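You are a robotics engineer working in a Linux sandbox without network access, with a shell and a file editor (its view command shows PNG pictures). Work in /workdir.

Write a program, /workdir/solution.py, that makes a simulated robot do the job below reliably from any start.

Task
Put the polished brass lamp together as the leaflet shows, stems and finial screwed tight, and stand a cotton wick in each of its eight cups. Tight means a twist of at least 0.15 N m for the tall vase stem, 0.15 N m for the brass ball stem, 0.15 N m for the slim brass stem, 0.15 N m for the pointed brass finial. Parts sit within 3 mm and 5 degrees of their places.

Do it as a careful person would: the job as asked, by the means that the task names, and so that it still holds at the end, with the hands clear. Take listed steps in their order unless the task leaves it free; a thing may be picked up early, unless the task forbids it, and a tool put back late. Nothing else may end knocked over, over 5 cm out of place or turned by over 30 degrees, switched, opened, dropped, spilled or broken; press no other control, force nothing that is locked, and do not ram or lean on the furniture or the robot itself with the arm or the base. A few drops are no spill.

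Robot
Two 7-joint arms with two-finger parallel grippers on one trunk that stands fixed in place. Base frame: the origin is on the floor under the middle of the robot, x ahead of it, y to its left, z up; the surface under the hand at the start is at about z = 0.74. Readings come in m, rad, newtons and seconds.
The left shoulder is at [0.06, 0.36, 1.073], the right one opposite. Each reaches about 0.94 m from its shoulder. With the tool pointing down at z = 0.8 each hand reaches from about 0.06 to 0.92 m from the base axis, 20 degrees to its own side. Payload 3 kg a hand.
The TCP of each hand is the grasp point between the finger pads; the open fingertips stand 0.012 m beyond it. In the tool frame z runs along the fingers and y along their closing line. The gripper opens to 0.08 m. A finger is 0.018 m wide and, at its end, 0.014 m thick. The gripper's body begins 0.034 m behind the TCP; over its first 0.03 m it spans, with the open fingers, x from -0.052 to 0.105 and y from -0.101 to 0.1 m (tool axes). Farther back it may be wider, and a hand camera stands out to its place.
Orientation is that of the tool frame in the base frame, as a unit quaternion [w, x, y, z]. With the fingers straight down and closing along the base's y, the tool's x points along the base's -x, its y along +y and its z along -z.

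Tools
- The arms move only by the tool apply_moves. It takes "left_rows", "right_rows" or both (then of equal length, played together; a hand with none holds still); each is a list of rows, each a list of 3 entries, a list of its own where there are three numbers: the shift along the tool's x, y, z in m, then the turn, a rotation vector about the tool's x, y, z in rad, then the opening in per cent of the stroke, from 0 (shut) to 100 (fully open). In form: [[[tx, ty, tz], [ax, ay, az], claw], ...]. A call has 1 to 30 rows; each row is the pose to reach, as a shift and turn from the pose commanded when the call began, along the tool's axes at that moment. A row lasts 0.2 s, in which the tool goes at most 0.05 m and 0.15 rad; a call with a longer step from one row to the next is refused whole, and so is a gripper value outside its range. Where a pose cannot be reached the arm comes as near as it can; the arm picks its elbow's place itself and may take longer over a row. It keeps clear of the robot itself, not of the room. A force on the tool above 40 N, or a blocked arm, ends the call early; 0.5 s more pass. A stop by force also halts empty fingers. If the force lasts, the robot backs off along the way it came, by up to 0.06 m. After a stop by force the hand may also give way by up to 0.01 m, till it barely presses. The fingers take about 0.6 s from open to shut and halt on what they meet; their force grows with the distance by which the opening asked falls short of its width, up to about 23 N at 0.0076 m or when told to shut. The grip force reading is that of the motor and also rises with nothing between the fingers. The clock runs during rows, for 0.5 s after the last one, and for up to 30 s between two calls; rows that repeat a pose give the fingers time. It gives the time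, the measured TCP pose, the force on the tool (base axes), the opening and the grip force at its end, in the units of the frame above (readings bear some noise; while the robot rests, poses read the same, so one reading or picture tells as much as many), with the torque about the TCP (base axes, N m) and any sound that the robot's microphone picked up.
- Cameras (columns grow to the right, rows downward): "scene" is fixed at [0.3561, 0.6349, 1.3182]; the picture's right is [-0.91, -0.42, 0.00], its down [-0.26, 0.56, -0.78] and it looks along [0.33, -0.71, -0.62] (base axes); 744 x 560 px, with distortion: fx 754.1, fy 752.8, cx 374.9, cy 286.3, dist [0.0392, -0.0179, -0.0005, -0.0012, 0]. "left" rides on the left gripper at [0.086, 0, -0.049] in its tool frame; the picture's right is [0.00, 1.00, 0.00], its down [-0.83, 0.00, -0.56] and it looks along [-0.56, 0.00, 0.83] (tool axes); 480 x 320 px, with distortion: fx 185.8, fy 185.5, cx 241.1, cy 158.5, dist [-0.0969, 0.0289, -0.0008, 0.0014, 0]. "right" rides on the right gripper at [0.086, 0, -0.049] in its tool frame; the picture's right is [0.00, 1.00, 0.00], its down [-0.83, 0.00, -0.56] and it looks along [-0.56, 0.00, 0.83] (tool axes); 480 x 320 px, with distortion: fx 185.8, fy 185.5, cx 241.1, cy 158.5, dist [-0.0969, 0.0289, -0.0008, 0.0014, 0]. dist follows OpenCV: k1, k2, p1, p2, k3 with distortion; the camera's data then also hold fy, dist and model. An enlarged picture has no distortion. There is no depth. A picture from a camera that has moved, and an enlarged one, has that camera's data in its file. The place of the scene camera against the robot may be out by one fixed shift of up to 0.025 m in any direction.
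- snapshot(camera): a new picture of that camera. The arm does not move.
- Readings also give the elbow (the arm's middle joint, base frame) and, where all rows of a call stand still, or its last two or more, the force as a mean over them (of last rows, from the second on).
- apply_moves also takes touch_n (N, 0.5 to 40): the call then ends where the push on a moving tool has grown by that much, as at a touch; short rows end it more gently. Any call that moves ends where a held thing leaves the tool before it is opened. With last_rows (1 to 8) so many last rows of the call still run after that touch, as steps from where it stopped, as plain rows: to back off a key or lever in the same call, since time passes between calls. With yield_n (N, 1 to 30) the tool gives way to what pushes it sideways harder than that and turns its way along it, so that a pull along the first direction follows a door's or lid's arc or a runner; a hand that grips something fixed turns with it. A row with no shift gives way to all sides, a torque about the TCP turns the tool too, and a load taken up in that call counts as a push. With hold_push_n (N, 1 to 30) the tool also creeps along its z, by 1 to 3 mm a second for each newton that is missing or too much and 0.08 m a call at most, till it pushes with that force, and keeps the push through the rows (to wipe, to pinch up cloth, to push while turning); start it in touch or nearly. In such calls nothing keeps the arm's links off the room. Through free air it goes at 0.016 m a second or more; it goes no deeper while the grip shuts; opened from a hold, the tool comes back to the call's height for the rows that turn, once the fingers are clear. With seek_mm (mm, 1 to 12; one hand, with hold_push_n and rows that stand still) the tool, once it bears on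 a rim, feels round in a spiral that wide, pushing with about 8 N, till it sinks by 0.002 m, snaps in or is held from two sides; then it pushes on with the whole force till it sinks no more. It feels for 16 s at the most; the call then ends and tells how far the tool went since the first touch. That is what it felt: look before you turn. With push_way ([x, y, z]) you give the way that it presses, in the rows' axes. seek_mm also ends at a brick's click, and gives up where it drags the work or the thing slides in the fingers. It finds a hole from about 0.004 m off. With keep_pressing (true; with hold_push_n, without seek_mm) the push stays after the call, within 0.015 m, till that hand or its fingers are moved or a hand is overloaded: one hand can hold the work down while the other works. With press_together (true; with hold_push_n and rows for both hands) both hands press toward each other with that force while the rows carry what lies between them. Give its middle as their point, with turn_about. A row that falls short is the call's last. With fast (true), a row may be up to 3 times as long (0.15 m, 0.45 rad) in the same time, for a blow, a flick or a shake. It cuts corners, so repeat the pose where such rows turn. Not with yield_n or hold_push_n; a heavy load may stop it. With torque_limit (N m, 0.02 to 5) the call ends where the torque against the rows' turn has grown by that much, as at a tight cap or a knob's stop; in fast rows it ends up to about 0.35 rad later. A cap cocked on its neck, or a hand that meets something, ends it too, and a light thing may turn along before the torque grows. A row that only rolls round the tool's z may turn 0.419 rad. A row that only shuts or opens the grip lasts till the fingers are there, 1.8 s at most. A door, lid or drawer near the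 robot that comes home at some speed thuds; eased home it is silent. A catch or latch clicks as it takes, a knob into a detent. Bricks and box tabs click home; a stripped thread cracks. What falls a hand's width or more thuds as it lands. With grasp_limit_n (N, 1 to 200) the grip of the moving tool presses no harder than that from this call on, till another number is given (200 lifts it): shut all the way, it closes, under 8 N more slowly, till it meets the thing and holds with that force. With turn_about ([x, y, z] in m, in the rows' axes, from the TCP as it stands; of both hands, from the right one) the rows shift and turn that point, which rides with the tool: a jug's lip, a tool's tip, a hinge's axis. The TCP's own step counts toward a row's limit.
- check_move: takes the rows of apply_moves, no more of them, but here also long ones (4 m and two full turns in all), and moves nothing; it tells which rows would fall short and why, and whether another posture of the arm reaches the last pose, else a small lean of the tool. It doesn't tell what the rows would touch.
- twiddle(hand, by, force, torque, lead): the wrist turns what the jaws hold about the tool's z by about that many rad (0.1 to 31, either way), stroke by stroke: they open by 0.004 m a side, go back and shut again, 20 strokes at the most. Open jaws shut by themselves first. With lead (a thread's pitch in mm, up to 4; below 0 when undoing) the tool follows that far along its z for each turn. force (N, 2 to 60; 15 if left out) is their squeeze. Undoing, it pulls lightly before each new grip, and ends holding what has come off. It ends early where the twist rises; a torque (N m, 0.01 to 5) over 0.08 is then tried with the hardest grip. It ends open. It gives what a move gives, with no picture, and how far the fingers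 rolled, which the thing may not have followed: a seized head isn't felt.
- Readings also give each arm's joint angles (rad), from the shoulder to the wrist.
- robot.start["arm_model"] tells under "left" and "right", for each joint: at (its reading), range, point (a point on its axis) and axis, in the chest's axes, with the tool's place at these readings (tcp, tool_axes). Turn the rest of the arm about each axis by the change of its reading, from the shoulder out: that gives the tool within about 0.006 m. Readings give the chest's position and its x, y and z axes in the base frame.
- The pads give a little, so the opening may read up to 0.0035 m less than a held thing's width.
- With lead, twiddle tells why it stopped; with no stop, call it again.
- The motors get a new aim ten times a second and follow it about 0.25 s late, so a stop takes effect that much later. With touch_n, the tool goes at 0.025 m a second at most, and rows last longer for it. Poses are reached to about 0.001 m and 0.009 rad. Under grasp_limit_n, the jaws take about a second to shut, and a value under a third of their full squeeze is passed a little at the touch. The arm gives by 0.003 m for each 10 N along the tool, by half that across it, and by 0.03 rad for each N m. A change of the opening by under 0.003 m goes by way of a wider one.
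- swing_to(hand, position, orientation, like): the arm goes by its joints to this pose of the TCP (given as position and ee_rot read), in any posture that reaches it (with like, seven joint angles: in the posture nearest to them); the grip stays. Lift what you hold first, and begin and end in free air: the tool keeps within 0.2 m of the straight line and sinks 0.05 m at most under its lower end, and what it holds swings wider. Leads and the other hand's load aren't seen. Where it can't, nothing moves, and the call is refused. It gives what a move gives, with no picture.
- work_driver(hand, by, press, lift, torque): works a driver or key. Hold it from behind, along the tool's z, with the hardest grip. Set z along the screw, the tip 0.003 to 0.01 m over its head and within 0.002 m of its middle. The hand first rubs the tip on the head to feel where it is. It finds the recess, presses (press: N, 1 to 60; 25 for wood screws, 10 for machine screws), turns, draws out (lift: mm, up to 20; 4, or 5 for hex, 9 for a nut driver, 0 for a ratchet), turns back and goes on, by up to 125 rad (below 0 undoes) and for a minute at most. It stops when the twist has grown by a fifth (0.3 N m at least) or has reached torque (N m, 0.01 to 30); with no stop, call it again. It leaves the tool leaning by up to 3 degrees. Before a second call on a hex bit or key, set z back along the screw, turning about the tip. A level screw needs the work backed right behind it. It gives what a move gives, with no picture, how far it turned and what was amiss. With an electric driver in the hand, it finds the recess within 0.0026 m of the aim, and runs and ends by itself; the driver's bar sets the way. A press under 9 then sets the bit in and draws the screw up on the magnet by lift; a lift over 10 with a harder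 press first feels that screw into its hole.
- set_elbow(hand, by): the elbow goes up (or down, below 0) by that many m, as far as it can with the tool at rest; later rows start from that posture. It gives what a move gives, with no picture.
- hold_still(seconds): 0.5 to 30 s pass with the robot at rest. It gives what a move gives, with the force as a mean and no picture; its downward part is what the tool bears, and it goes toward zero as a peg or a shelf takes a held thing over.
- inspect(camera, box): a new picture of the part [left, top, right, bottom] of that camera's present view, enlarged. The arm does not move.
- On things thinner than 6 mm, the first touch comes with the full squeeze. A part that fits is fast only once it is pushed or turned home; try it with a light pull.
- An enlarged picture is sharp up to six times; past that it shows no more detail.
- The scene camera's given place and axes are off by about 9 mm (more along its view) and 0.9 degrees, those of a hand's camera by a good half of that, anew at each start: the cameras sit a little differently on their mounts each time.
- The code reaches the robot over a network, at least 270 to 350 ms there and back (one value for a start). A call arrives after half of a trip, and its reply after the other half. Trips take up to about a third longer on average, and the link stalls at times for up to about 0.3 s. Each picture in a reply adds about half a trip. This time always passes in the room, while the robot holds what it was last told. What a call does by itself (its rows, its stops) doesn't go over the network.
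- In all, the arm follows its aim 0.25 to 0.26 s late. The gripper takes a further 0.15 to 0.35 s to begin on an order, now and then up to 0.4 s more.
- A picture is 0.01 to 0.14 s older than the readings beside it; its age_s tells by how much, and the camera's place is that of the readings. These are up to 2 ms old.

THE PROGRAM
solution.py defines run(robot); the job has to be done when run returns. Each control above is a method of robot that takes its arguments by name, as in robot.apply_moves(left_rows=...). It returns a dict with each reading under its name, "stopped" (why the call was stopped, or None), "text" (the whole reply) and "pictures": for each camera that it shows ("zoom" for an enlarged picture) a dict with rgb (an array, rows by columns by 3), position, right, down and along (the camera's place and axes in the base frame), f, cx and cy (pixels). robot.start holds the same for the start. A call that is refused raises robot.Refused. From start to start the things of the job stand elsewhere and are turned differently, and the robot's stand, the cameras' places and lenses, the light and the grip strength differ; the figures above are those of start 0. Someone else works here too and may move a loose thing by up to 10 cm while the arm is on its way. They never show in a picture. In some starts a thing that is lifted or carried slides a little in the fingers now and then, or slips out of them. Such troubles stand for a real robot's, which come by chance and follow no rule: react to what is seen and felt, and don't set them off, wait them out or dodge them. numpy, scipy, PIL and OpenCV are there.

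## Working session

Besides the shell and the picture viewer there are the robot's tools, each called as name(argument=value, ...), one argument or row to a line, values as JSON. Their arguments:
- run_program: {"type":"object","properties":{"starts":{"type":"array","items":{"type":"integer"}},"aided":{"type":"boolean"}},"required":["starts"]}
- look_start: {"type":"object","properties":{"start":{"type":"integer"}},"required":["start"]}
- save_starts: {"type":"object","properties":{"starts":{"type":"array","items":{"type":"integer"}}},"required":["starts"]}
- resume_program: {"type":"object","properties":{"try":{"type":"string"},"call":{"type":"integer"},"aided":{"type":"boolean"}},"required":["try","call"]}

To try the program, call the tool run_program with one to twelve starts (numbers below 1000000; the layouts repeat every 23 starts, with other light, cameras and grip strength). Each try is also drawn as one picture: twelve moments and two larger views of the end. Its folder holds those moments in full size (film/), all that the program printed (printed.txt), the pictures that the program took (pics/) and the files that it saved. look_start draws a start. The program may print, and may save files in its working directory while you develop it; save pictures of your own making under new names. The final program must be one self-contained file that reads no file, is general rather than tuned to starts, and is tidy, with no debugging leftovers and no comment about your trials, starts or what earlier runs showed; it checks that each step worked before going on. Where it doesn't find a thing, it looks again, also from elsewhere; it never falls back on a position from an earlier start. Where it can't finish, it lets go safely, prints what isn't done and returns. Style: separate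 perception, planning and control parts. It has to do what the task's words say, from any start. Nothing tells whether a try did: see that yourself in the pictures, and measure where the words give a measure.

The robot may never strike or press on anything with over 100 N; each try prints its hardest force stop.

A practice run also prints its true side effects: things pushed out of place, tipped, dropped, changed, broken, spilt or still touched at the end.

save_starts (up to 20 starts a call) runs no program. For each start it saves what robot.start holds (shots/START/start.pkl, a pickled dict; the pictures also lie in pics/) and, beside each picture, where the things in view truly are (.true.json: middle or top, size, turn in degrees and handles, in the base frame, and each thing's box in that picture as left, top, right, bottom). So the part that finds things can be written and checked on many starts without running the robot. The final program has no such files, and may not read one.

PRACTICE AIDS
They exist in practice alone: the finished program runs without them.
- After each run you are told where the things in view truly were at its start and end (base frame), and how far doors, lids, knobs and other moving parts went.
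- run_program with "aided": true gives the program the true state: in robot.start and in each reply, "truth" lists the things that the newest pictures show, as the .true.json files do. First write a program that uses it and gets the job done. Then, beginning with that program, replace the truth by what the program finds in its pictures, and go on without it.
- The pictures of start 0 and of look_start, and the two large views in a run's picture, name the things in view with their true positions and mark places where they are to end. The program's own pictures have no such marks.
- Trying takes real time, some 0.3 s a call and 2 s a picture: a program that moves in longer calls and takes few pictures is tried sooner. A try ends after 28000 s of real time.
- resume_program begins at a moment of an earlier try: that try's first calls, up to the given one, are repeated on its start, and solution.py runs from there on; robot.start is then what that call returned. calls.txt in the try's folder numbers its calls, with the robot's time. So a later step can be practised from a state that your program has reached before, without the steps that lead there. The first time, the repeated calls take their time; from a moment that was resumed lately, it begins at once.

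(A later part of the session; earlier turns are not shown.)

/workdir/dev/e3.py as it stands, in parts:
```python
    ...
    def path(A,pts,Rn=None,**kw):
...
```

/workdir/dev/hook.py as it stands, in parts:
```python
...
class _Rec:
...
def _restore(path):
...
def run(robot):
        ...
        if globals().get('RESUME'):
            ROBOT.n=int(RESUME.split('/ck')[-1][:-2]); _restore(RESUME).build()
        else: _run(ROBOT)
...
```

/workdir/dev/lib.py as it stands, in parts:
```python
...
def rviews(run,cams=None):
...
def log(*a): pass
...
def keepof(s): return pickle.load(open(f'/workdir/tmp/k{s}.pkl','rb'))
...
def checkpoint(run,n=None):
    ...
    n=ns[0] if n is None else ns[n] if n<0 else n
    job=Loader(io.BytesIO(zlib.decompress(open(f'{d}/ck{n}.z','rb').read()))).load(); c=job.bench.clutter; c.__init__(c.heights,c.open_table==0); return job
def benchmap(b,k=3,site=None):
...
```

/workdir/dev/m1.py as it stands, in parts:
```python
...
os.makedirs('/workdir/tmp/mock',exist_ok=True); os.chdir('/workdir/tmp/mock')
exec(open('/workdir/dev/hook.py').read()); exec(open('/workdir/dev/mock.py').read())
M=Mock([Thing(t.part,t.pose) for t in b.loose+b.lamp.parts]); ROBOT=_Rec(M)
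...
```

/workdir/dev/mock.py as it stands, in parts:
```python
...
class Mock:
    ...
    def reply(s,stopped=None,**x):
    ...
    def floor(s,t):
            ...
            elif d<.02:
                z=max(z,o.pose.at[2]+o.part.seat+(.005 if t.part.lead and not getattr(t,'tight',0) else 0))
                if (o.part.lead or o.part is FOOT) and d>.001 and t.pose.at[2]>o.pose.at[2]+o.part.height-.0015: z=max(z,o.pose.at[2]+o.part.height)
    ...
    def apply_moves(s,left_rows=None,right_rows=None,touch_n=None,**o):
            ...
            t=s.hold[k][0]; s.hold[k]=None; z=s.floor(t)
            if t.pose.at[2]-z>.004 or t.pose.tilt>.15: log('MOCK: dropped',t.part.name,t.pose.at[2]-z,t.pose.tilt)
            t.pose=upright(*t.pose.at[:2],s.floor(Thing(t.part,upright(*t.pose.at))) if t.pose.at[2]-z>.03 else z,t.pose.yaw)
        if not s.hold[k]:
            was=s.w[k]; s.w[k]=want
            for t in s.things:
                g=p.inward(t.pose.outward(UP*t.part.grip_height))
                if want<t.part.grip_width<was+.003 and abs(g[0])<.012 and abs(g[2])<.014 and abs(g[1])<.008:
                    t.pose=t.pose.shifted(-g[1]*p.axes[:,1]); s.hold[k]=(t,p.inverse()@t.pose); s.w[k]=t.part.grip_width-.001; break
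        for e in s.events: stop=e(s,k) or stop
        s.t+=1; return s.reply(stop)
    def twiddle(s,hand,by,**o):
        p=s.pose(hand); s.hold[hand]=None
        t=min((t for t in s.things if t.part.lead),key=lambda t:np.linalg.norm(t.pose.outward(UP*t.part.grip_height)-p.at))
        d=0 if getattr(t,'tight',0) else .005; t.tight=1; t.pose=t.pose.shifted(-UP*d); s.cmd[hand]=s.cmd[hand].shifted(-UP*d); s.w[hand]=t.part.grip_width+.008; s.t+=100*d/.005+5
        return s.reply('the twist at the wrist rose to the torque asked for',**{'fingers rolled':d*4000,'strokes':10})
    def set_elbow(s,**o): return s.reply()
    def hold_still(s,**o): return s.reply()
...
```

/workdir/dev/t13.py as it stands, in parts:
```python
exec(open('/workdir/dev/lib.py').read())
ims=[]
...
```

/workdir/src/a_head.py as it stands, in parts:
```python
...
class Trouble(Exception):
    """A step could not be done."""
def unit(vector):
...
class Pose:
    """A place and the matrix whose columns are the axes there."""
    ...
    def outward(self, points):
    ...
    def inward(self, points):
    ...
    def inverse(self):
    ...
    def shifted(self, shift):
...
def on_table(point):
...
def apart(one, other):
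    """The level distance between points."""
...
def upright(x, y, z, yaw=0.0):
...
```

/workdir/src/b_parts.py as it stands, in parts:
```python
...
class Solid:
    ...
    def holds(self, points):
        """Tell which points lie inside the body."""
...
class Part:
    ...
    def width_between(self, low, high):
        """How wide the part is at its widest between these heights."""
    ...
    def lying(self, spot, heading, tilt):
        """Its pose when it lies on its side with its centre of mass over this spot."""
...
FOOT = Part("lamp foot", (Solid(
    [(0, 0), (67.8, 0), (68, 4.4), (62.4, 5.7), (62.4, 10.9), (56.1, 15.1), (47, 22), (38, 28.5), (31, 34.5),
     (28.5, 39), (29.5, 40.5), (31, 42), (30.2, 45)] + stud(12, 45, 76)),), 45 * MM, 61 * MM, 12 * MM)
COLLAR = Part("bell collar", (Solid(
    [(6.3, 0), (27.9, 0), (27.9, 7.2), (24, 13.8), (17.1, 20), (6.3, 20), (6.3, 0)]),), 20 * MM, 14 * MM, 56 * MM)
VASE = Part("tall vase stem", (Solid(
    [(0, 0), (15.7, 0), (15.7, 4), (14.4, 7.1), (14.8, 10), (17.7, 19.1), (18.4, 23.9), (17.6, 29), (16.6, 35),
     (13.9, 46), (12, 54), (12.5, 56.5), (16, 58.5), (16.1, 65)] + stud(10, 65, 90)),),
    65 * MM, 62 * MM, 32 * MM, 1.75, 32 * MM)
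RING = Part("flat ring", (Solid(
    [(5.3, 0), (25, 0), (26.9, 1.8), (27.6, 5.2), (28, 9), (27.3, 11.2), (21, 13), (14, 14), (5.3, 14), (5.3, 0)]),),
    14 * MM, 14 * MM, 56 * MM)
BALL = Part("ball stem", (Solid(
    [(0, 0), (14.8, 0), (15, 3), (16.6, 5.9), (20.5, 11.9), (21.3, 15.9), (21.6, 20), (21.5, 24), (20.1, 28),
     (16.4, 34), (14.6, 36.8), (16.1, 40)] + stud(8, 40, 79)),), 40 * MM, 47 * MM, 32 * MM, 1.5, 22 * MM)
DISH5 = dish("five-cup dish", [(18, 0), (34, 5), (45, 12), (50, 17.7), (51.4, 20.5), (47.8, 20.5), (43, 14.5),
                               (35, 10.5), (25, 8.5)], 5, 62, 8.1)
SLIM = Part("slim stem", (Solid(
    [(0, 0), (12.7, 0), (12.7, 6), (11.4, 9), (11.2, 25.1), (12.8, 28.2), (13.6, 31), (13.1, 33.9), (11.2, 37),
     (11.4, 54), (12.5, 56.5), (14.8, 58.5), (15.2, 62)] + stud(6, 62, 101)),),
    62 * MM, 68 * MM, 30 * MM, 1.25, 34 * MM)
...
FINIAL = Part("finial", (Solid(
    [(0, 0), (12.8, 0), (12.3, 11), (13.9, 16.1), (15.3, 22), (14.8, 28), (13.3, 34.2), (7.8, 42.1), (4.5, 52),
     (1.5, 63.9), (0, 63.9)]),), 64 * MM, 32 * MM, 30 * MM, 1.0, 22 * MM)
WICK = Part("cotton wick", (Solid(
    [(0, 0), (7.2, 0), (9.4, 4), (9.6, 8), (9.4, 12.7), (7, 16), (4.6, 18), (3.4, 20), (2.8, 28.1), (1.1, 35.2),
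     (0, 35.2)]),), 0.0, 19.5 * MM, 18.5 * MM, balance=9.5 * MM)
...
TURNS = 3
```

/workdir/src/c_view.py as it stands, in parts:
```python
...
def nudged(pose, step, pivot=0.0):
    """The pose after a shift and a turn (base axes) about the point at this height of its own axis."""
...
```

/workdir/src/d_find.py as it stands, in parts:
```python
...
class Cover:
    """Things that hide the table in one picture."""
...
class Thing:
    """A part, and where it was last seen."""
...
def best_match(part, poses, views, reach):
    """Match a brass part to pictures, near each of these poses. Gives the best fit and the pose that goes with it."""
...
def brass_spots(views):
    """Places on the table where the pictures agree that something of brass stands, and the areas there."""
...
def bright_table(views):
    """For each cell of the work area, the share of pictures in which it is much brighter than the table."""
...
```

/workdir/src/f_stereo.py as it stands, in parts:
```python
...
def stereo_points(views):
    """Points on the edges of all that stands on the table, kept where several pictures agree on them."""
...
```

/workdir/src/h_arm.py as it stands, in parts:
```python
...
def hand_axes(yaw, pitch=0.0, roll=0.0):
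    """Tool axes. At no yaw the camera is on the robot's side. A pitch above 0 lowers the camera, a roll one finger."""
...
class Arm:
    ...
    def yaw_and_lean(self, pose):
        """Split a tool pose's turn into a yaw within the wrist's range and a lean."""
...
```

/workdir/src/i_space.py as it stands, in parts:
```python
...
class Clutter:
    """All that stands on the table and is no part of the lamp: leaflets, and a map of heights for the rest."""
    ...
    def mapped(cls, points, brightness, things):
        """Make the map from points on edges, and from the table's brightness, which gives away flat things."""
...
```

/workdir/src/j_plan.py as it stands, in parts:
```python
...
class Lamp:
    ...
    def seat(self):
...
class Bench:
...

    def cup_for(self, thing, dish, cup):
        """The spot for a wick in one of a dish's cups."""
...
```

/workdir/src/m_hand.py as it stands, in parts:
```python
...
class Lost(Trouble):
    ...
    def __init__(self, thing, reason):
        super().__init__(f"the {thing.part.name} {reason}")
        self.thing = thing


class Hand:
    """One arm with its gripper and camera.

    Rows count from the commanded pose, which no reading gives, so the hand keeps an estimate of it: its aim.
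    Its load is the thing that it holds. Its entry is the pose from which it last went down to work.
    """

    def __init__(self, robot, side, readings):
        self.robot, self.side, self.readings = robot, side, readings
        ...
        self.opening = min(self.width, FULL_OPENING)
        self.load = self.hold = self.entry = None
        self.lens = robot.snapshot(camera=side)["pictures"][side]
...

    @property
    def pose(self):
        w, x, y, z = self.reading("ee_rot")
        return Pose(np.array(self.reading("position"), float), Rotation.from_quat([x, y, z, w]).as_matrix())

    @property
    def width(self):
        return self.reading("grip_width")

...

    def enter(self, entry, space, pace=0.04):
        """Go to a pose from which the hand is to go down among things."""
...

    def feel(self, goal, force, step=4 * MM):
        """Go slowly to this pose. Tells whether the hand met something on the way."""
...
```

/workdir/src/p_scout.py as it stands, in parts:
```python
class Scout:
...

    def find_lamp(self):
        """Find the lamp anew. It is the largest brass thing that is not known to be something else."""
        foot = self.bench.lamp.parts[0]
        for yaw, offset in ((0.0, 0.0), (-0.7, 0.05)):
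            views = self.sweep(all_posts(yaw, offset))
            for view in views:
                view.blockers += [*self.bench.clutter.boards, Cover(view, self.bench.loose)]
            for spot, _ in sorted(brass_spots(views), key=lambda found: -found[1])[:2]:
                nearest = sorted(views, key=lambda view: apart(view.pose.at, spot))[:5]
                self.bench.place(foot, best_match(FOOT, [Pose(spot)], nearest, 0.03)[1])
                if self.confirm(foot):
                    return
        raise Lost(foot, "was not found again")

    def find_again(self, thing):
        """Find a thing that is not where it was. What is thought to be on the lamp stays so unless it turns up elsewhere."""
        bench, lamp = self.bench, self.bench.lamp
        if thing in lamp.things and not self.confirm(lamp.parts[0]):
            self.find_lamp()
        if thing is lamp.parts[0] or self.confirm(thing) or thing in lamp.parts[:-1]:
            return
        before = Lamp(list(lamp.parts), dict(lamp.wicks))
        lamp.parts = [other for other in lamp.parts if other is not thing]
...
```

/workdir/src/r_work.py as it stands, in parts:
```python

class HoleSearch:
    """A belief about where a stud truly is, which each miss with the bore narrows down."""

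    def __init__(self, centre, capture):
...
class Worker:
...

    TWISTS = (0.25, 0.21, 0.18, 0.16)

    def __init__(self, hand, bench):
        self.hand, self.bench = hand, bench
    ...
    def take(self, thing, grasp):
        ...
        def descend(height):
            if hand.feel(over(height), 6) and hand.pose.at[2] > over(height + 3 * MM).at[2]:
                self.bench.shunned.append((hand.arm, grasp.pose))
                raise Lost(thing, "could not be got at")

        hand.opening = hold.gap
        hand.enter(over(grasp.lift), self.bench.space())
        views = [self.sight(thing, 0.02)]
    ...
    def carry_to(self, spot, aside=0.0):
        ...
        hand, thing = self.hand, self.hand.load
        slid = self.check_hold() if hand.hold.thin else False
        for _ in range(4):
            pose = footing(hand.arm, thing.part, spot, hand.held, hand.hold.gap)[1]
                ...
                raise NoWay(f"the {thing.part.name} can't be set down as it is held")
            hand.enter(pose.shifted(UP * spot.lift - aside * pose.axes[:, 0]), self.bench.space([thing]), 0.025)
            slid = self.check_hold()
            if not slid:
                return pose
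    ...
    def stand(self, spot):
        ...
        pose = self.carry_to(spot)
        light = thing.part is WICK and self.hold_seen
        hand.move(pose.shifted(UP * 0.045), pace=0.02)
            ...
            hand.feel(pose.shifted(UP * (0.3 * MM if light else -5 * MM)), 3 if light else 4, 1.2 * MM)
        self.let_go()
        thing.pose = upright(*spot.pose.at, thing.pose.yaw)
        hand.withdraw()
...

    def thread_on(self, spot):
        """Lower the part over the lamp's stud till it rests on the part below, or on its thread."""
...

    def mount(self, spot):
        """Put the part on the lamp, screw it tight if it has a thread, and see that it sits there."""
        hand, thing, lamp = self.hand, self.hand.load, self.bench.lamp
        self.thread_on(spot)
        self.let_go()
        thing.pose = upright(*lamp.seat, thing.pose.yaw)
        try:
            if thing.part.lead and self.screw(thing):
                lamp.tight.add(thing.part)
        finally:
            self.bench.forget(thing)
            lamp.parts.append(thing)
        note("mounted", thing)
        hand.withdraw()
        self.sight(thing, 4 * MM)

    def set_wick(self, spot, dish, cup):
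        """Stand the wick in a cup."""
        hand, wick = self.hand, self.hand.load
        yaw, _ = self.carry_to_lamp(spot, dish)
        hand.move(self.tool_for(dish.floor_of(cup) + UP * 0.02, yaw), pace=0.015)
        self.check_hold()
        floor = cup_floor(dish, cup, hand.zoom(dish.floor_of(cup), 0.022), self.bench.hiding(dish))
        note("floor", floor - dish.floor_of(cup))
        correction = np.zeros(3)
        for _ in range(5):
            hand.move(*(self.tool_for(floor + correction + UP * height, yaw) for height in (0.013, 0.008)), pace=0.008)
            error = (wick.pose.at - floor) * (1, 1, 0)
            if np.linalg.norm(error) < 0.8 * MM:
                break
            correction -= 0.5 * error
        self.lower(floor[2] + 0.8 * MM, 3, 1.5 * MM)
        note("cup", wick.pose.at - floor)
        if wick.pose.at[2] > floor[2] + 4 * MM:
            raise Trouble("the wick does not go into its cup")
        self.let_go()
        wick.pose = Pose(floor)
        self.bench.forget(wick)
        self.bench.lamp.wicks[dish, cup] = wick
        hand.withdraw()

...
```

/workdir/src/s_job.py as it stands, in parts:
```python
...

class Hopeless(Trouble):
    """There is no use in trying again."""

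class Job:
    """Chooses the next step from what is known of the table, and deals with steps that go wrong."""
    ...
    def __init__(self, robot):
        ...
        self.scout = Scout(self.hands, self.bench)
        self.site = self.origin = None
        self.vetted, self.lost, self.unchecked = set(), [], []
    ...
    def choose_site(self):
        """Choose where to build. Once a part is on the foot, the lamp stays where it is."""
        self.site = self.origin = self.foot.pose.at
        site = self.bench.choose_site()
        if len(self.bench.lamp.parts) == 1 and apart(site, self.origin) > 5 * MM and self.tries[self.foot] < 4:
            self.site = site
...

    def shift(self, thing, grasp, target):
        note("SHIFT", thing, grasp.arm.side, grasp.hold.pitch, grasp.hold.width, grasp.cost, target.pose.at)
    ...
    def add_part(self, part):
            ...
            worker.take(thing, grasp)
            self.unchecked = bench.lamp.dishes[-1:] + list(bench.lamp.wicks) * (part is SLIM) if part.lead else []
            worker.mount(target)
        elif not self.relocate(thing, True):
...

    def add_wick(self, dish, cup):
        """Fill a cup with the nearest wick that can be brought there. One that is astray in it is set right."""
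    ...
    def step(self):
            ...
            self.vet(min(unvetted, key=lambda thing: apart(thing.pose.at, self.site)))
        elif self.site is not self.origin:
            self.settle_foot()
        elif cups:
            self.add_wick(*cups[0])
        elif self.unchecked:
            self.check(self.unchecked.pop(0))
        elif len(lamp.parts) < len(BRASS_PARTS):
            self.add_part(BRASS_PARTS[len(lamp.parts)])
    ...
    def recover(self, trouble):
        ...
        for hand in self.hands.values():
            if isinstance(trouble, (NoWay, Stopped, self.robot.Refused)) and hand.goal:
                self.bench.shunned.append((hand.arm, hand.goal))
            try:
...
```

```bash
cd /workdir && cat > dev/ed.py <<'EOF'
import os
os.chdir('/workdir')
def sub(path, old, new, count=1):
    s=open(path).read()
    assert old in s, (path, old)
    open(path,'w').write(s.replace(old,new,count))
def between(path, a, b, new):
    s=open(path).read(); i=s.index(a); j=s.index(b,i) if b else len(s)
    open(path,'w').write(s[:i]+new+s[j:])
EOF
python - <<'EOF'
exec(open('/workdir/dev/ed.py').read())
H,W,J,S,P='src/m_hand.py','src/r_work.py','src/s_job.py','src/p_scout.py','src/j_plan.py'
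sub(H,'''        self.thing = thing

''','''        self.thing = thing


class Missed(Lost):
    """The fingers did not get hold of a thing."""


class Hopeless(Trouble):
    """There is no use in trying again."""

''')
sub(H,'''Its load is the thing that it holds. Its entry is the pose from which it last went down to work.''','''Its load is the thing that it holds, its task the pose at which it is to work, and its entry the pose above that.''')
sub(H,"self.load = self.hold = self.entry = None","self.load = self.hold = self.task = self.entry = None")
between(H,"    def enter(","    def feel(",'''    def enter(self, task, offset, space, pace=0.04):
        """Go to the pose from which the hand is to go down to a task."""
        self.task = task
        self.travel(task.shifted(offset), space, pace)
        self.entry = self.aim

    def withdraw(self, pace=0.015):
        """Rise straight to the height from which the hand went down."""
        if self.entry and self.entry.at[2] > self.aim.at[2] + 2 * MM:
            self.move(self.aim.shifted(UP * (self.entry.at[2] - self.aim.at[2])), pace=pace)
        self.task = self.entry = None

''')
sub(W,'''                self.bench.shunned.append((hand.arm, grasp.pose))
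                raise Lost(thing, "could not be got at")''','''                raise Missed(thing, "could not be got at")''')
sub(W,'''            self.bench.shunned.append((hand.arm, grasp.pose))
            raise Lost(thing, "did not come between the fingers")''','''            raise Missed(thing, "did not come between the fingers")''')
sub(W,"hand.enter(over(grasp.lift), self.bench.space())","hand.enter(grasp.pose, UP * grasp.lift, self.bench.space())")
sub(W,"        slid = self.check_hold() if hand.hold.thin else False\n","")
sub(W,'''            hand.enter(pose.shifted(UP * spot.lift - aside * pose.axes[:, 0]), self.bench.space([thing]), 0.025)
            slid = self.check_hold()
            if not slid:''','''            hand.enter(pose, UP * spot.lift - aside * pose.axes[:, 0], self.bench.space([thing]), 0.025)
            if not self.check_hold():''')
between(W,"        light = thing.part is WICK","        self.let_go()\n        thing.pose = upright(*spot",'''        depth = -0.3 * MM if thing.part is WICK and self.hold_seen else 5 * MM
        hand.move(pose.shifted(UP * 0.045), pace=0.02)
        if not hand.feel(pose.shifted(UP * 0.007), 4):
            hand.feel(pose.shifted(-UP * depth), 3.5, 1.2 * MM)
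        elif self.hold_seen:
            self.bench.taken.append(spot.pose.at)
            raise Trouble(f"something stands where the {thing.part.name} was to go")
''')
between(W,"    def thread_on(","    def set_wick(",'''    def mount(self, spot):
        """Lower the part over the lamp's stud till it rests on the part below or on its thread, and leave it there."""
        hand, thing, lamp = self.hand, self.hand.load, self.bench.lamp
        yaw, view = self.carry_to_lamp(spot, lamp.parts[-1], 0.03 if thing.part.cups else 0.0)
        self.find_stud(self.stud_place(view), yaw)
        rest = lamp.seat + UP * TURNS * thing.part.lead * MM
        for force in (5, 8):
            self.lower(rest[2] - 2.5 * MM, force, 2 * MM)
            note("rest", thing.pose.at - lamp.tip, thing.pose.at[2] - rest[2])
            if thing.pose.at[2] < rest[2] + 2.5 * MM:
                break
        else:
            raise Trouble(f"the {thing.part.name} sticks on the stud")
        self.let_go()
        thing.pose = upright(*rest, thing.pose.yaw)
        self.bench.forget(thing)
        lamp.parts.append(thing)
        hand.withdraw()
        self.sight(thing, 4 * MM)

    def turn_top(self, by, twist):
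        """Set the hand squarely round the lamp's top part and turn it. Tells whether the twist rose as high as asked."""
        hand, lamp = self.hand, self.bench.lamp
        top = lamp.parts[-1]
        axes = hand_axes(hand.arm.yaw_and_lean(hand.aim)[0])
        hand.feel(Pose(top.pose.outward(UP * top.part.grip_height), axes), 6, 2.5 * MM)
        rolled, risen = hand.twiddle(by=by, torque=twist, lead=float(np.copysign(top.part.lead, by)))
        turns = np.clip(np.copysign(rolled, by) / (2 * np.pi), lamp.turns_left - TURNS, lamp.turns_left)
        top.pose = top.pose.shifted(-UP * turns * top.part.lead * MM)
        return risen

    def screw(self, grasp):
        """Run the lamp's top part down its thread and tighten it as far as the fingers can."""
        hand, lamp = self.hand, self.bench.lamp
        top = lamp.parts[-1]
        hand.opening = grasp.hold.gap
        hand.enter(grasp.pose, UP * grasp.lift, self.bench.space())
        seated = any(self.turn_top(by, SEATED) for by in (14, 9, 9))
        if lamp.turns_left > 1:
            self.turn_top(2 * np.pi * (lamp.turns_left - TURNS) - 1, 1.0)
            hand.grip(grasp.hold.gap)
            raise Trouble(f"the {top.part.name} went askew on its thread")
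        top.pose = top.pose.shifted(-UP * lamp.turns_left * top.part.lead * MM)
        if any(self.turn_top(1, twist) for twist in TWISTS if twist > SEATED or not seated) or seated:
            lamp.tight.add(top.part)
        note("screwed", top, seated, top.part in lamp.tight)
        hand.grip(grasp.hold.gap)
        hand.withdraw()
        self.sight(top, 4 * MM)

''')
sub(W,"    TWISTS = (0.25, 0.21, 0.18, 0.16)\n\n","")
sub(W,"\n\nclass HoleSearch","\n\nSEATED = 0.18\nTWISTS = (0.25, 0.21, 0.18, 0.16)\n\n\nclass HoleSearch")
sub(P,'''    @property
    def dishes(self):''','''    @property
    def turns_left(self):
        """How many turns the top part is from its seat."""
        below, top = self.parts[-2:]
        return (top.pose.at[2] - below.pose.at[2] - below.part.seat) / (top.part.lead * MM)

    @property
    def dishes(self):''')
sub(P,'''    def cup_for(self''','''    def screwing_grasp(self, arm):
        """The way for an arm to turn the lamp's top part. Its cost may be endless."""
        top, hold = self.lamp.parts[-1], usual_holds(self.lamp.parts[-1].part)[0]
        spot = Spot(top.pose, self.space(snug=self.lamp.parts[-3:]), self.shunned, 0.05, twiddled=True)
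        cost, pose = stance(arm, spot, hold.before, hold.gap)
        return Grasp(arm, hold, pose, spot.lift, cost)

    def cup_for(self''')
between(S,"    def find_lamp(","        before = Lamp(",'''    def find_lamp(self):
        """Find the lamp anew, from high above. It is the largest brass thing that is not known to be something else."""
        bench, foot = self.bench, self.bench.lamp.parts[0]
        views = self.sweep([(arm, pose.shifted(UP * 0.07)) for arm, pose in all_posts()])
        for view in views:
            view.blockers += [*bench.clutter.boards, Cover(view, bench.loose)]
        for spot, _ in sorted(brass_spots(views), key=lambda found: -found[1])[:3]:
            nearest = sorted(views, key=lambda view: apart(view.pose.at, spot))[:5]
            bench.place(foot, best_match(FOOT, [Pose(spot)], nearest, 0.03)[1])
            if self.confirm(foot) or self.confirm(bench.lamp.stem):
                return
        raise Hopeless("the lamp was not found again")

    def find_again(self, thing):
        """Find a thing that is not where it was. What is thought to be on the lamp stays so unless it turns up elsewhere."""
        bench, lamp = self.bench, self.bench.lamp
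        if thing in lamp.parts:
            self.find_lamp()
        if thing is lamp.parts[0] or self.confirm(thing) or thing in lamp.parts[:-1]:
            return
''')
between(J,"class Hopeless","class Job","")
between(J,"        self.site = self.origin = None","    def shift(",'''        self.origin = self.destination = None
        self.vetted, self.lost, self.unchecked = set(), [], []
        self.tries = Counter()

    @property
    def foot(self):
        return self.bench.lamp.parts[0]

    @property
    def site(self):
        """Where the lamp is to be built."""
        return self.foot.pose.at if self.destination is None else self.destination

    @property
    def planned_lamp(self):
        return self.bench.lamp if self.destination is None else Lamp([Thing(FOOT, Pose(self.destination))])

    def worker(self, arm):
        return Worker(self.scout.call(arm), self.bench)

    def choose_site(self):
        """Choose where to build. Once a part is on the foot, the lamp stays where it is."""
        self.origin, site = self.foot.pose.at, self.bench.choose_site()
        movable = len(self.bench.lamp.parts) == 1 and self.tries[self.foot] < 4
        self.destination = site if movable and apart(site, self.origin) > 5 * MM else None
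        self.vetted.clear()

''')
sub(J,"        self.site = self.origin = self.foot.pose.at\n\n    def relocate","        self.origin, self.destination = self.foot.pose.at, None\n\n    def relocate")
sub(J,"elif self.site is not self.origin:","elif self.destination is not None:")
sub(J,'''            self.unchecked = bench.lamp.dishes[-1:] + list(bench.lamp.wicks) * (part is SLIM) if part.lead else []
''','')
sub(J,'''    def add_wick(self''','''    def tighten(self, top):
        """Screw the lamp's top part tight. The dish under it may turn along, so that has to be looked at afterwards."""
        lamp = self.bench.lamp
        grasp = min(map(self.bench.screwing_grasp, ARMS.values()),
                    key=lambda grasp: grasp.cost + 3 * apart(self.hands[grasp.arm.side].aim.at, top.pose.at))
        self.tries[top.part] += 1
        self.unchecked = lamp.dishes + list(lamp.wicks) * (top.part is SLIM)
        if grasp.cost < np.inf:
            self.worker(grasp.arm).screw(grasp)

    def add_wick(self''')
sub(J,'''        elif cups:
            self.add_wick(*cups[0])
        elif self.unchecked:
            self.check(self.unchecked.pop(0))
''','''        elif top.part.lead and top.part not in lamp.tight and self.tries[top.part] < 3:
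            self.tighten(top)
        elif self.unchecked:
            self.check(self.unchecked.pop(0))
        elif cups:
            self.add_wick(*cups[0])
''')
sub(J,"        bench, lamp = self.bench, self.bench.lamp\n        laden","        bench, lamp, top = self.bench, self.bench.lamp, self.bench.lamp.parts[-1]\n        laden")
sub(J,'''            if isinstance(trouble, (NoWay, Stopped, self.robot.Refused)) and hand.goal:
                self.bench.shunned.append((hand.arm, hand.goal))''','''            if hand.task and type(trouble) not in (Shifted, Lost):
                self.bench.shunned.append((hand.arm, hand.task))''')
# dev tools
sub('dev/hook.py',"c.__init__(c.heights,c.open_table==0)","c.__init__(c.heights,c.open_table==0,c.boards)")
sub('dev/lib.py',"c.__init__(c.heights,c.open_table==0)","c.__init__(c.heights,c.open_table==0,getattr(c,'boards',()))")
sub('dev/hook.py',"ROBOT.n=int(RESUME.split('/ck')[-1][:-2]); _restore(RESUME).build()","ROBOT.n=int(RESUME.split('/ck')[-1][:-2]); j=_restore(RESUME); globals().get('TWEAK',lambda j:0)(j); j.build(); j.stand_clear(); print(j.undone())")
EOF
cat dev/t10.py dev/t11.py; cat dev/t13.py | head -20
```

```text
exec(open('/workdir/dev/lib.py').read())
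import time
def bench_of(s):
    K=keepof(s); V=K['views']; B=find_boards(K['points'][K['points'][:,2]>.855])
    for v in V: v.blockers=[*v.blockers,*B]
    br=[t for _,t in share_out(guess_brass(V,BRASS_PARTS),0)]
    th=br+[Thing(WICK,Pose(np.array(t['centre'][:2]+[t['foot_top_z'][0]]))) for t in K['truth'] if 'cotton' in t['name']]
    for t in br:
        for q in K['truth']:
            if BYNAME[q['name']] is t.part and not t.part.cups: t.pose=tpose(q)
    print(s,[(b.pose.at.round(3),round(b.width,3)) for b in find_boards(K['points'][np.all([apart(K['points'],t.pose.at)>t.part.radius+.017 for t in th],0)])])
    cl=Clutter.mapped(K['points'],th)
    foot=[t for t in th if t.part is FOOT]
    pickle.dump(Bench(cl,[t for t in th if t.part is not FOOT],Lamp(foot),np.array([t.pose.at[:2] for t in th])),open(f'tmp/b{s}.pkl','wb'))
for s in (1,2,4,7,16,18): bench_of(s)
exec(open('/workdir/dev/lib.py').read())
import time
def name(t): return t.part.name.split()[0 if t.part is not WICK else 1]+str(t.pose.at[:2].round(2))
for s in sys.argv[1:]:
    b=pickle.load(open(f'tmp/b{s}.pkl','rb')); t0=time.time()
    site=b.choose_site(); foot=b.lamp.parts[0]; print('==',s,'foot',foot.pose.at[:2],'site',site[:2])
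    lamp=Lamp([Thing(FOOT,Pose(site))])
    for rnd in range(2):
      for t in sorted(b.loose,key=lambda t:apart(t.pose.at,site)):
        if not b.handy(t,lamp):
            p=b.plan_shift(t,lamp)
            print('  shift',name(t),p and (p[0].arm.side,p[0].pitch,round(p[0].cost,2),p[1].base[:2].round(2)))
            if p: t.pose=Pose(p[1].base)
      if rnd==0:
        g=find_grasp(FOOT,b.spot_of(foot),b.spot_of(foot,site)); print('  foot',g and (g.arm.side,g.pitch,round(g.cost,2)),round(time.time()-t0,1)); foot.pose=Pose(site)
    out=[]
    for part in BRASS_PARTS[1:]:
        t=next(t for t in b.loose if t.part is part); sp=b.seat_for(part,[t]); g=find_grasp(part,b.spot_of(t),sp)
        out.append((part.name[:4],g and (g.arm.side[0],round(float(g.cost),1))))
        if g:
            held=usual_hold(part,0); c,pose=stance(g.arm,part,sp,held)
            b.space([t]).route(g.arm,g.pose.shifted(UP*HOVER),pose.shifted(UP*sp.lift),.03,load_balls(part,held))
        b.loose.remove(t); t.pose=Pose(sp.base); b.lamp.parts.append(t)
        if part in (DISH5,FINIAL):
            d=t if part is DISH5 else b.lamp.parts[-2]
            for i in range(len(d.part.cups)):
                for w in sorted([w for w in b.loose if w.part is WICK],key=lambda w:apart(w.pose.at,site)):
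                    sp=b.cup_for(d,i,[w]); g=find_grasp(WICK,b.spot_of(w),sp)
                    if g: break
                out.append(g and (g.arm.side[0],g.pitch,round(float(g.cost),1)))
                if g:
                    held=usual_hold(WICK,g.pitch); c,pose=stance(g.arm,WICK,sp,held)
                    b.space([w]).route(g.arm,g.pose.shifted(UP*HOVER),pose.shifted(UP*sp.lift),.02,load_balls(WICK,held))
                    b.loose.remove(w); w.pose=Pose(sp.base); b.lamp.wicks.append(w)
    print('  ',out,round(time.time()-t0,1))
exec(open('/workdir/dev/lib.py').read())
ims=[]
for s in (0,3,5,6,10,9):
    job=checkpoint(f'015_start{s}'); cams={k:h.camera for k,h in job.hands.items()}
    V,_=rviews(f'015_start{s}',cams); V=[v for v in V if v.dist.any()][2:24]
    grid=area_grid(.005,TABLE_Z); imgs=[]
    inner=grid[20:120,60:220].reshape(-1,3)
    for v in V:
        g=v.colours(1).mean(2); ref=np.quantile(sample(g,v.project(inner[v.shows(inner)])),.4)
        imgs.append(((g>1.9*ref+10)).astype(np.float32))
    m=vote(V,imgs,grid); ims.append(cv2.resize(m[::-1,::-1].astype(np.float32),None,fx=1.8,fy=1.8))
sheet(ims,3)
# wick offsets in the cups
for s in (8,9,11):
    run=f'015_start{s}'; ns=sorted(int(f.split('/ck')[-1][:-2]) for f in glob.glob(f'runs/{run}/ck*.z')); done=0
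    job=checkpoint(run); V,_=rviews(run,{k:h.camera for k,h in job.hands.items()})
    for n in ns:
        lamp=checkpoint(run,n).bench.lamp
        if len(lamp.wicks)>done:
            done=len(lamp.wicks); w=lamp.wicks[-1]; v=next(v for v in V if v.n==n); d=[t for t in lamp.parts if t.part.cups][-1]
```

```bash
cd /workdir && cat > dev/mkb.py <<'EOF'
# rebuild benches tmp/b{s}.pkl from recorded surveys
exec(open('/workdir/dev/lib.py').read())
for s in map(int,sys.argv[1:]):
    old=pickle.load(open(f'tmp/b{s}.pkl','rb'))
    if os.path.exists(f'tmp/k{s}.pkl'):
        K=keepof(s); V=K['views']; P=K['points']
    else:
        job=checkpoint(f'015_start{s}'); cams={k:h.camera for k,h in job.hands.items()}
        V,_=rviews(f'015_start{s}',cams); V=[v for v in V if v.dist.any()][2:24]; P=stereo_points(V)
    th=old.loose+old.lamp.parts
    th=[Thing(t.part,t.pose) for t in th]
    cl=Clutter.mapped(P,bright_table(V),th)
    b=Bench(cl,[t for t in th if t.part is not FOOT],Lamp([t for t in th if t.part is FOOT]),np.array([t.pose.at[:2] for t in th]))
    pickle.dump(b,open(f'tmp/b{s}.pkl','wb')); print(s,len(th),[(x.pose.at.round(3),round(x.width,3)) for x in cl.boards],flush=True)
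EOF
mkdir -p tmp/oldb && cp tmp/b*.pkl tmp/oldb/ && (python dev/mkb.py 0 3 5 6 1 2 4 > tmp/o1.txt 2>&1 & python dev/mkb.py 8 9 10 11 7 16 18 > tmp/o2.txt 2>&1; wait; cat tmp/o1.txt tmp/o2.txt)
```

```text
0 17 [(array([ 0.873, -0.028,  0.74 ]), np.float64(0.431)), (array([ 0.822, -0.529,  0.74 ]), np.float64(0.343))]
3 17 [(array([0.927, 0.075, 0.74 ]), np.float64(0.433)), (array([ 0.875, -0.475,  0.74 ]), np.float64(0.432))]
5 17 [(array([ 0.821, -0.006,  0.74 ]), np.float64(0.441)), (array([ 0.773, -0.53 ,  0.74 ]), np.float64(0.342))]
6 17 [(array([ 0.775, -0.53 ,  0.74 ]), np.float64(0.343)), (array([ 0.819, -0.11 ,  0.74 ]), np.float64(0.437))]
1 17 [(array([0.873, 0.022, 0.74 ]), np.float64(0.43)), (array([ 0.823, -0.503,  0.74 ]), np.float64(0.388))]
2 17 [(array([ 0.925, -0.068,  0.74 ]), np.float64(0.431)), (array([ 0.875, -0.553,  0.74 ]), np.float64(0.29))]
4 17 [(array([ 0.773, -0.476,  0.74 ]), np.float64(0.432)), (array([0.823, 0.071, 0.74 ]), np.float64(0.43))]
8 17 [(array([ 0.828, -0.077,  0.74 ]), np.float64(0.436)), (array([ 0.771, -0.529,  0.74 ]), np.float64(0.343))]
9 17 [(array([ 0.825, -0.026,  0.74 ]), np.float64(0.435)), (array([ 0.774, -0.53 ,  0.74 ]), np.float64(0.342))]
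10 17 [(array([ 0.825, -0.073,  0.74 ]), np.float64(0.435)), (array([ 0.773, -0.554,  0.74 ]), np.float64(0.291))]
11 17 [(array([ 0.829, -0.024,  0.74 ]), np.float64(0.428)), (array([ 0.772, -0.53 ,  0.74 ]), np.float64(0.342)), (array([0.729, 0.572, 0.74 ]), np.float64(0.258))]
7 17 [(array([ 0.82, -0.05,  0.74]), np.float64(0.432)), (array([ 0.773, -0.53 ,  0.74 ]), np.float64(0.342))]
16 17 [(array([ 0.822, -0.124,  0.74 ]), np.float64(0.437)), (array([ 0.772, -0.579,  0.74 ]), np.float64(0.242))]
18 17 [(array([0.815, 0.108, 0.74 ]), np.float64(0.437)), (array([ 0.774, -0.477,  0.74 ]), np.float64(0.437))]
```

```bash
cd /workdir && python - <<'EOF'
exec(open('/workdir/dev/ed.py').read())
between('dev/mock.py',"        if not s.hold[k]:\n            was","        for e in s.events",'''        if not s.hold[k]:
            was=s.w[k]; s.w[k]=want
            for t in s.things:
                h=np.clip(t.pose.inward(p.at)[2],0,t.part.height+.012); g=p.inward(t.pose.outward(UP*h))
                down=.012 if t.pose.tilt<.3 else .009; wd=t.part.width_between(min(h-down,t.part.height-.003)+(0 if h<.026 or t.part is not WICK else .007),h+.009) if not t.part.cups else t.part.grip_width
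                if t.part is FOOT: wd=.012
                if want<wd<was+.003 and abs(g[0])<.012 and abs(g[2])<.014 and abs(g[1])<.008:
                    t.pose=t.pose.shifted(-g[1]*p.axes[:,1]); hh=p.inverse()@t.pose
                    if wd<.01 and t.pose.tilt<.3:
                        a=hh.axes[:,2]; b=unit(a*(1,0,1)); hh=nudged(hh,np.r_[0,0,0,np.cross(a,b)],.028)
                    s.hold[k]=(t,hh); s.w[k]=wd-.001; break
''')
sub('dev/mock.py',"(.005 if t.part.lead and not getattr(t,'tight',0) else 0)","t.part.lead*.001*(3-getattr(t,'turns',0))")
between('dev/mock.py',"    def twiddle(","    def set_elbow",'''    def twiddle(s,hand,by,torque=1,**o):
        p=s.pose(hand); s.hold[hand]=None
        t=min((t for t in s.things if t.part.lead),key=lambda t:np.linalg.norm(t.pose.outward(UP*t.part.grip_height)-p.at))
        had=getattr(t,'turns',0); t.turns=np.clip(had+by/2/np.pi,0,3); d=(t.turns-had)*t.part.lead*.001
        t.pose=t.pose.shifted(-UP*d); s.cmd[hand]=s.cmd[hand].shifted(-UP*d); s.w[hand]=t.part.grip_width+.016; s.t+=20*(t.turns-had)+8
        ok=t.turns==3 and torque<.23
        return s.reply('the twist at the wrist rose to the torque asked for' if ok else None,**{'fingers rolled':(t.turns-had)*2*np.pi if ok else by,'strokes':10})
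''')
sub('dev/mock.py',"t.pose.tilt>.15","t.pose.tilt>.5")
EOF
cat > dev/t11.py <<'EOF'
# planning only: the job with teleporting skills
exec(open('/workdir/dev/lib.py').read())
exec(open('/workdir/dev/mock.py').read())
import time
def nm(a):
    if isinstance(a,Thing): return a.part.name.split()[0 if a.part is not WICK else 1]+str(a.pose.at[:2].round(2))
    if isinstance(a,np.ndarray): return str(a[:2].round(2))
    return '%.2f'%a if isinstance(a,float) else str(a)
OUT=[]
def note(*a):
    if a[0] in('SHIFT','TROUBLE'): print('  ',*map(nm,a),flush=True)
    elif a[0] in('PART','WICK'): OUT.append(nm(a[1])[:4]+a[2][0]+'%.1f'%a[-1])
def _move(s,*g,pace=0):
    s.aim=g[-1]
    if s.load: s.load.pose=s.aim@s.held
Hand.move=_move; Hand.pose=property(lambda s:getattr(s,'aim',s.arm.rest)); Hand.read=lambda s,r:r
def _take(s,t,g):
    h=s.hand; h.opening=g.hold.gap; h.enter(g.pose,UP*g.lift,s.bench.space()); h.aim=g.pose; h.take_up(t,g.hold,g.hold.after); h.withdraw()
Hand.width=property(lambda s:s.hold.width if getattr(s,'load',None) else getattr(s,'opening',.08))
Worker.take=_take; Worker.check_hold=lambda s:False
def _stand(s,spot):
    t=s.hand.load; p=s.carry_to(spot); s.hand.load=None; t.pose=upright(*spot.pose.at,(p@s.hand.held).yaw); s.hand.withdraw()
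def _mount(s,spot):
    t=s.hand.load; _stand(s,spot); s.bench.forget(t); s.bench.lamp.parts.append(t)
def _screw(s,g):
    s.hand.enter(g.pose,UP*g.lift,s.bench.space()); s.bench.lamp.tight.add(s.bench.lamp.parts[-1].part); s.hand.withdraw()
def _set(s,spot,d,c):
    t=s.hand.load; _stand(s,spot); s.bench.forget(t); s.bench.lamp.wicks[d,c]=t
Worker.stand,Worker.mount,Worker.screw,Worker.set_wick=_stand,_mount,_screw,_set; Worker.wick_astray=lambda *a:False
def _confirm(s,t): return any(s.visit(s.bench.vantages(t,2)))
Scout.confirm=_confirm
for s in sys.argv[1:]:
    b=pickle.load(open(f'tmp/b{s}.pkl','rb')); t0=time.time(); OUT.clear(); print('==',s,flush=True)
    job=Job(Mock([])); job.bench=job.scout.bench=b
    try: job.build()
    except Hopeless as e: print('HOPELESS',e)
    job.stand_clear(); print('  ',*OUT,job.undone(),round(time.time()-t0))
EOF
cat > dev/m1.py <<'EOF'
exec(open('/workdir/dev/lib.py').read())
b=pickle.load(open(f'/workdir/tmp/b{sys.argv[1]}.pkl','rb')); mode=sys.argv[2] if len(sys.argv)>2 else ''
os.makedirs(f'/workdir/tmp/mock{mode}',exist_ok=True); os.chdir(f'/workdir/tmp/mock{mode}')
exec(open('/workdir/dev/hook.py').read()); exec(open('/workdir/dev/mock.py').read())
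M=Mock([Thing(t.part,t.pose) for t in b.loose+b.lamp.parts]); ROBOT=_Rec(M); Job.step=_step
done=set()
def dropper(s,k):
    if s.hold[k] and s.hold[k][0].pose.at[2]>.84:
        t=s.hold[k][0]
        if t.part in (VASE,BALL,SLIM,FINIAL,WICK,RING) and t.part not in done:
            done.add(t.part); s.hold[k]=None; s.w[k]=0
            spot=on_table(t.pose.at)+s.rng.normal(0,.012,3)*(1,1,0)
            t.pose=t.part.lying(spot,s.rng.uniform(0,6.28),1.62) if t.part.balance else Pose(spot); log('MOCK: drop',t.part.name,t.pose.at)
            return 'the held thing left the tool'
def mover(s,k):
    for t in s.things:
        if not s.hold[k] and t.part in (FOOT,COLLAR,DISH5,WICK) and t.part not in done and t.pose.at[2]<.745 and np.linalg.norm(t.pose.at+UP*t.part.grip_height-s.pose(k).at)<.06:
            for _ in range(200):
                a=s.rng.uniform(0,6.28); p=t.pose.at+.09*np.array([np.cos(a),np.sin(a),0])
                if all(o is t or apart(o.pose.at,p)>o.part.radius+t.part.radius+.01 for o in s.things) and b.clutter.bare_within(p)>t.part.radius:
                    done.add(t.part); t.pose=upright(*p,t.pose.yaw+.3); log('MOCK: moved',t.part.name,p); break
M.events={'drop':[dropper],'move':[mover]}.get(mode,[])
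job=Job(ROBOT); job.bench=job.scout.bench=b
for h in job.hands.values(): h.camera.margin=.0025
try: job.build()
except Hopeless as e: print('HOPELESS',e)
job.stand_clear(); print('done',M.t,ROBOT.n,job.undone())
EOF
(python dev/t11.py 0 1 2 3 4 5 6 > tmp/o1.txt 2>&1 & python dev/t11.py 7 8 9 10 11 16 18 > tmp/o2.txt 2>&1; wait; cat tmp/o1.txt tmp/o2.txt)
```

```text
== 0
   SHIFT wick[0.57 0.02] right 0.00 0.02 0.82 [0.45 0.09]
   SHIFT finial[0.52 0.  ] left 0.00 0.03 0.38 [0.42 0.02]
   SHIFT bell[ 0.83 -0.01] right -0.60 0.06 2.06 [ 0.66 -0.28]
   TROUBLE NoWay the right arm finds no free way
   SHIFT wick[ 0.83 -0.11] right 0.20 0.02 1.17 [ 0.59 -0.26]
   SHIFT lamp[ 0.7  -0.05] left 0.00 0.01 0.44 [ 0.64 -0.02]
   bellr0.5 talll0.4 flatr0.4 balll0.4 fivel0.5 wickr1.1 wickl0.7 wickl0.4 wickr0.4 wickr0.7 sliml0.4 threl0.4 finil0.4 wickr0.8 wickr1.6 wickr1.3 [] 42
== 1
   SHIFT finial[0.53 0.04] left 0.00 0.03 0.60 [ 0.65 -0.09]
   SHIFT wick[0.61 0.06] right 0.00 0.02 0.58 [ 0.56 -0.13]
   SHIFT wick[ 0.59 -0.01] right 0.00 0.02 1.31 [ 0.6  -0.21]
   SHIFT wick[0.65 0.08] left 0.00 0.02 0.54 [0.66 0.25]
   SHIFT slim[0.85 0.32] left 0.20 0.03 0.70 [0.79 0.33]
   SHIFT wick[ 0.88 -0.24] right 0.00 0.01 2.08 [ 0.67 -0.23]
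   SHIFT lamp[0.77 0.02] right 0.20 0.01 0.70 [0.52 0.09]
   belll0.4 talll0.4 flatl0.4 ballr0.4 fivel0.4 wickr0.8 wickl1.0 wickr0.4 wickr0.4 wickr0.4 sliml0.4 threl0.3 finir0.6 wickr0.8 wickr0.8 wickr0.9 [] 53
== 2
   SHIFT three-cup[0.64 0.23] left 0.00 0.03 0.49 [0.42 0.23]
   SHIFT five-cup[0.82 0.12] left 0.20 0.03 0.73 [ 0.42 -0.11]
   SHIFT finial[ 0.89 -0.16] right -0.60 0.03 1.83 [ 0.71 -0.16]
   SHIFT lamp[ 0.82 -0.05] right 0.40 0.01 0.98 [0.5  0.08]
   SHIFT slim[0.67 0.12] left -0.40 0.03 0.90 [0.71 0.16]
   belll0.4 tallr0.4 flatr0.4 ballr0.4 fivel0.4 wickr0.9 wickr0.4 wickr0.4 wickr0.4 wickr0.4 sliml0.9 threl0.5 finir0.4 wickr0.8 wickr0.7 wickr0.9 [] 31
== 3
   SHIFT wick[0.54 0.03] left 0.00 0.02 0.50 [0.57 0.12]
   SHIFT finial[0.6  0.05] left 0.00 0.03 0.37 [0.63 0.14]
   SHIFT wick[ 0.78 -0.12] right 0.00 0.02 0.99 [ 0.72 -0.24]
   SHIFT wick[ 0.8  -0.15] right 0.00 0.02 1.08 [ 0.57 -0.3 ]
   SHIFT wick[ 0.77 -0.3 ] right 0.55 0.02 2.56 [ 0.52 -0.3 ]
   SHIFT wick[ 0.86 -0.01] left -0.75 0.01 2.98 [0.72 0.21]
   SHIFT five-cup[0.84 0.26] left 0.20 0.03 0.71 [0.7  0.34]
   SHIFT lamp[0.73 0.08] left 0.00 0.01 0.42 [ 0.5  -0.09]
   bellr0.4 tallr0.3 flatr0.4 ballr0.3 fivel0.4 wickr0.3 wickl0.4 wickl0.5 wickr0.7 wickr0.8 sliml0.4 threl0.4 finil0.4 wickl0.7 wickl0.9 wickl1.5 [] 50
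== 4
   SHIFT finial[0.53 0.07] left 0.00 0.03 0.33 [0.43 0.09]
   SHIFT wick[0.75 0.08] left 0.00 0.02 0.78 [0.6  0.29]
   SHIFT wick[0.77 0.12] left 0.00 0.02 0.60 [0.74 0.37]
   SHIFT slim[0.85 0.35] left 0.20 0.03 0.68 [0.68 0.37]
   SHIFT lamp[0.65 0.04] left 0.00 0.01 0.41 [0.64 0.02]
   belll0.4 tallr0.4 flatl0.4 ballr0.4 fivel0.4 wickr1.1 wickl0.4 wickl0.4 wickr0.4 wickr0.4 sliml0.4 threl0.5 finil0.4 wickr1.1 wickr1.4 wickl0.9 [] 36
== 5
   SHIFT wick[ 0.82 -0.29] right -0.40 0.02 1.86 [ 0.62 -0.29]
   SHIFT lamp[0.59 0.02] left 0.00 0.01 0.38 [0.59 0.05]
   belll0.4 tallr0.6 flatl0.3 balll0.4 fivel0.4 wickr1.0 wickr0.7 wickl0.4 wickr0.4 wickr0.4 sliml0.4 threl0.4 finil0.8 wickr0.8 wickr0.8 wickr1.3 [] 26
== 6
   SHIFT wick[ 0.74 -0.09] right 0.00 0.02 0.44 [ 0.62 -0.25]
   SHIFT wick[0.76 0.01] left 0.20 0.02 1.11 [0.59 0.19]
   belll0.6 talll0.4 flatr0.4 ballr0.4 fivel0.4 wickr1.2 wickl1.0 wickl1.1 wickr1.0 wickr0.4 sliml0.7 threl0.6 finil0.4 wickl0.7 wickr0.8 wickr1.4 [] 36
== 7
   SHIFT wick[0.74 0.01] right 0.00 0.02 0.69 [ 0.62 -0.23]
   SHIFT wick[ 0.73 -0.07] right 0.00 0.02 0.49 [ 0.62 -0.28]
   SHIFT wick[ 0.88 -0.3 ] right 0.00 0.01 4.64 [ 0.63 -0.37]
   SHIFT ball[ 0.73 -0.44] right -0.20 0.03 1.46 [ 0.57 -0.35]
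   SHIFT lamp[ 0.61 -0.05] right 0.00 0.01 0.40 [ 0.63 -0.01]
   belll0.4 talll0.4 flatr0.5 ballr0.5 fivel0.4 wickr1.2 wickl0.8 wickl0.3 wickr0.6 wickr0.5 sliml0.4 threl0.4 finir0.4 wickr0.8 wickr1.6 wickr1.5 [] 51
== 8
   SHIFT wick[0.75 0.02] left 0.00 0.02 0.71 [0.65 0.22]
   SHIFT finial[0.57 0.07] left 0.00 0.03 0.34 [0.45 0.1 ]
   SHIFT wick[ 0.79 -0.02] right 0.20 0.02 1.17 [ 0.55 -0.2 ]
   SHIFT wick[ 0.69 -0.41] right 0.40 0.02 2.53 [ 0.62 -0.36]
   SHIFT lamp[ 0.64 -0.04] right 0.00 0.01 0.41 [0.65 0.  ]
   belll0.5 talll0.4 flatr0.4 ballr0.4 fivel0.4 wickr0.4 wickl0.4 wickl0.8 wickr0.4 wickr0.4 sliml0.4 threl0.4 finil0.4 wickr1.1 wickr0.8 wickr1.2 [] 49
== 9
   SHIFT wick[ 0.54 -0.04] right 0.00 0.02 0.67 [0.46 0.1 ]
   SHIFT wick[0.57 0.02] left 0.00 0.02 0.45 [0.59 0.19]
   SHIFT wick[ 0.71 -0.4 ] right 0.20 0.02 1.96 [ 0.58 -0.36]
   SHIFT slim[0.86 0.29] left 0.20 0.03 0.75 [0.63 0.29]
   SHIFT lamp[ 0.72 -0.04] right 0.00 0.01 0.42 [ 0.62 -0.05]
   belll0.4 talll0.4 flatl0.5 ballr0.3 fivel0.5 wickl0.8 wickl0.4 wickl0.4 wickr0.5 wickr0.5 sliml0.4 threl0.5 finir0.4 wickr0.9 wickr0.8 wickr1.0 [] 42
== 10
   SHIFT wick[0.55 0.03] left 0.00 0.02 0.39 [0.53 0.17]
   SHIFT wick[ 0.78 -0.02] left 0.20 0.02 1.53 [0.57 0.21]
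   SHIFT wick[ 0.79 -0.17] right 0.00 0.02 0.66 [ 0.62 -0.34]
   SHIFT lamp[ 0.68 -0.08] right 0.00 0.01 0.41 [ 0.62 -0.03]
   belll0.4 tallr0.3 flatr0.5 ballr0.5 fivel0.4 wickr1.4 wickl0.4 wickl0.4 wickr0.4 wickr0.5 sliml0.4 threl0.4 finir0.6 wickr0.8 wickr0.8 wickr1.4 [] 38
== 11
   SHIFT bell[0.53 0.06] right 0.00 0.06 0.49 [ 0.5  -0.13]
   SHIFT wick[ 0.67 -0.02] right 0.00 0.02 0.57 [ 0.65 -0.16]
   SHIFT five-cup[0.81 0.31] left -0.20 0.03 0.85 [0.77 0.28]
   SHIFT wick[ 0.84 -0.32] right -0.30 0.01 2.25 [ 0.66 -0.35]
   SHIFT wick[ 0.69 -0.4 ] right 0.40 0.02 2.41 [ 0.73 -0.38]
   SHIFT lamp[0.71 0.1 ] left 0.00 0.01 0.40 [0.61 0.06]
   bellr0.5 talll0.4 flatr0.5 ballr0.4 fivel0.7 wickr0.5 wickr0.9 wickr0.4 wickr0.4 wickr0.6 sliml0.6 threl0.5 finil0.4 wickr0.8 wickr0.9 wickr1.4 [] 46
== 16
   SHIFT bell[0.51 0.06] left 0.00 0.06 0.51 [0.42 0.22]
   SHIFT five-cup[0.71 0.07] right 0.20 0.03 0.74 [ 0.42 -0.38]
   SHIFT wick[ 0.8 -0. ] left 0.40 0.02 1.33 [0.71 0.19]
   SHIFT lamp[ 0.7  -0.09] right 0.00 0.01 0.41 [0.54 0.05]
   belll0.5 talll0.4 flatr0.5 ballr0.3 fiver0.6 wickl0.9 wickr0.5 wickr0.5 wickr0.4 wickr0.7 sliml1.2 threl0.9 finir0.3 wickr0.8 wickr0.8 wickr1.7 [] 28
== 18
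   SHIFT wick[0.53 0.13] left 0.00 0.02 0.32 [0.58 0.3 ]
   SHIFT wick[0.54 0.04] right 0.00 0.02 0.55 [ 0.54 -0.13]
   SHIFT wick[0.74 0.13] left 0.00 0.02 0.61 [0.61 0.35]
   SHIFT wick[ 0.71 -0.35] right -0.30 0.01 2.46 [ 0.62 -0.26]
   SHIFT lamp[0.64 0.09] left 0.00 0.01 0.36 [0.51 0.09]
   SHIFT slim[0.93 0.36] left 0.85 0.03 7.72 [0.74 0.32]
   belll0.5 talll0.9 flatr0.4 balll0.4 fivel0.4 wickr1.2 wickl0.6 wickr1.0 wickr0.4 wickr0.4 sliml0.4 threl0.4 finir0.3 wickr0.8 wickl0.9 wickr1.2 [] 47
```

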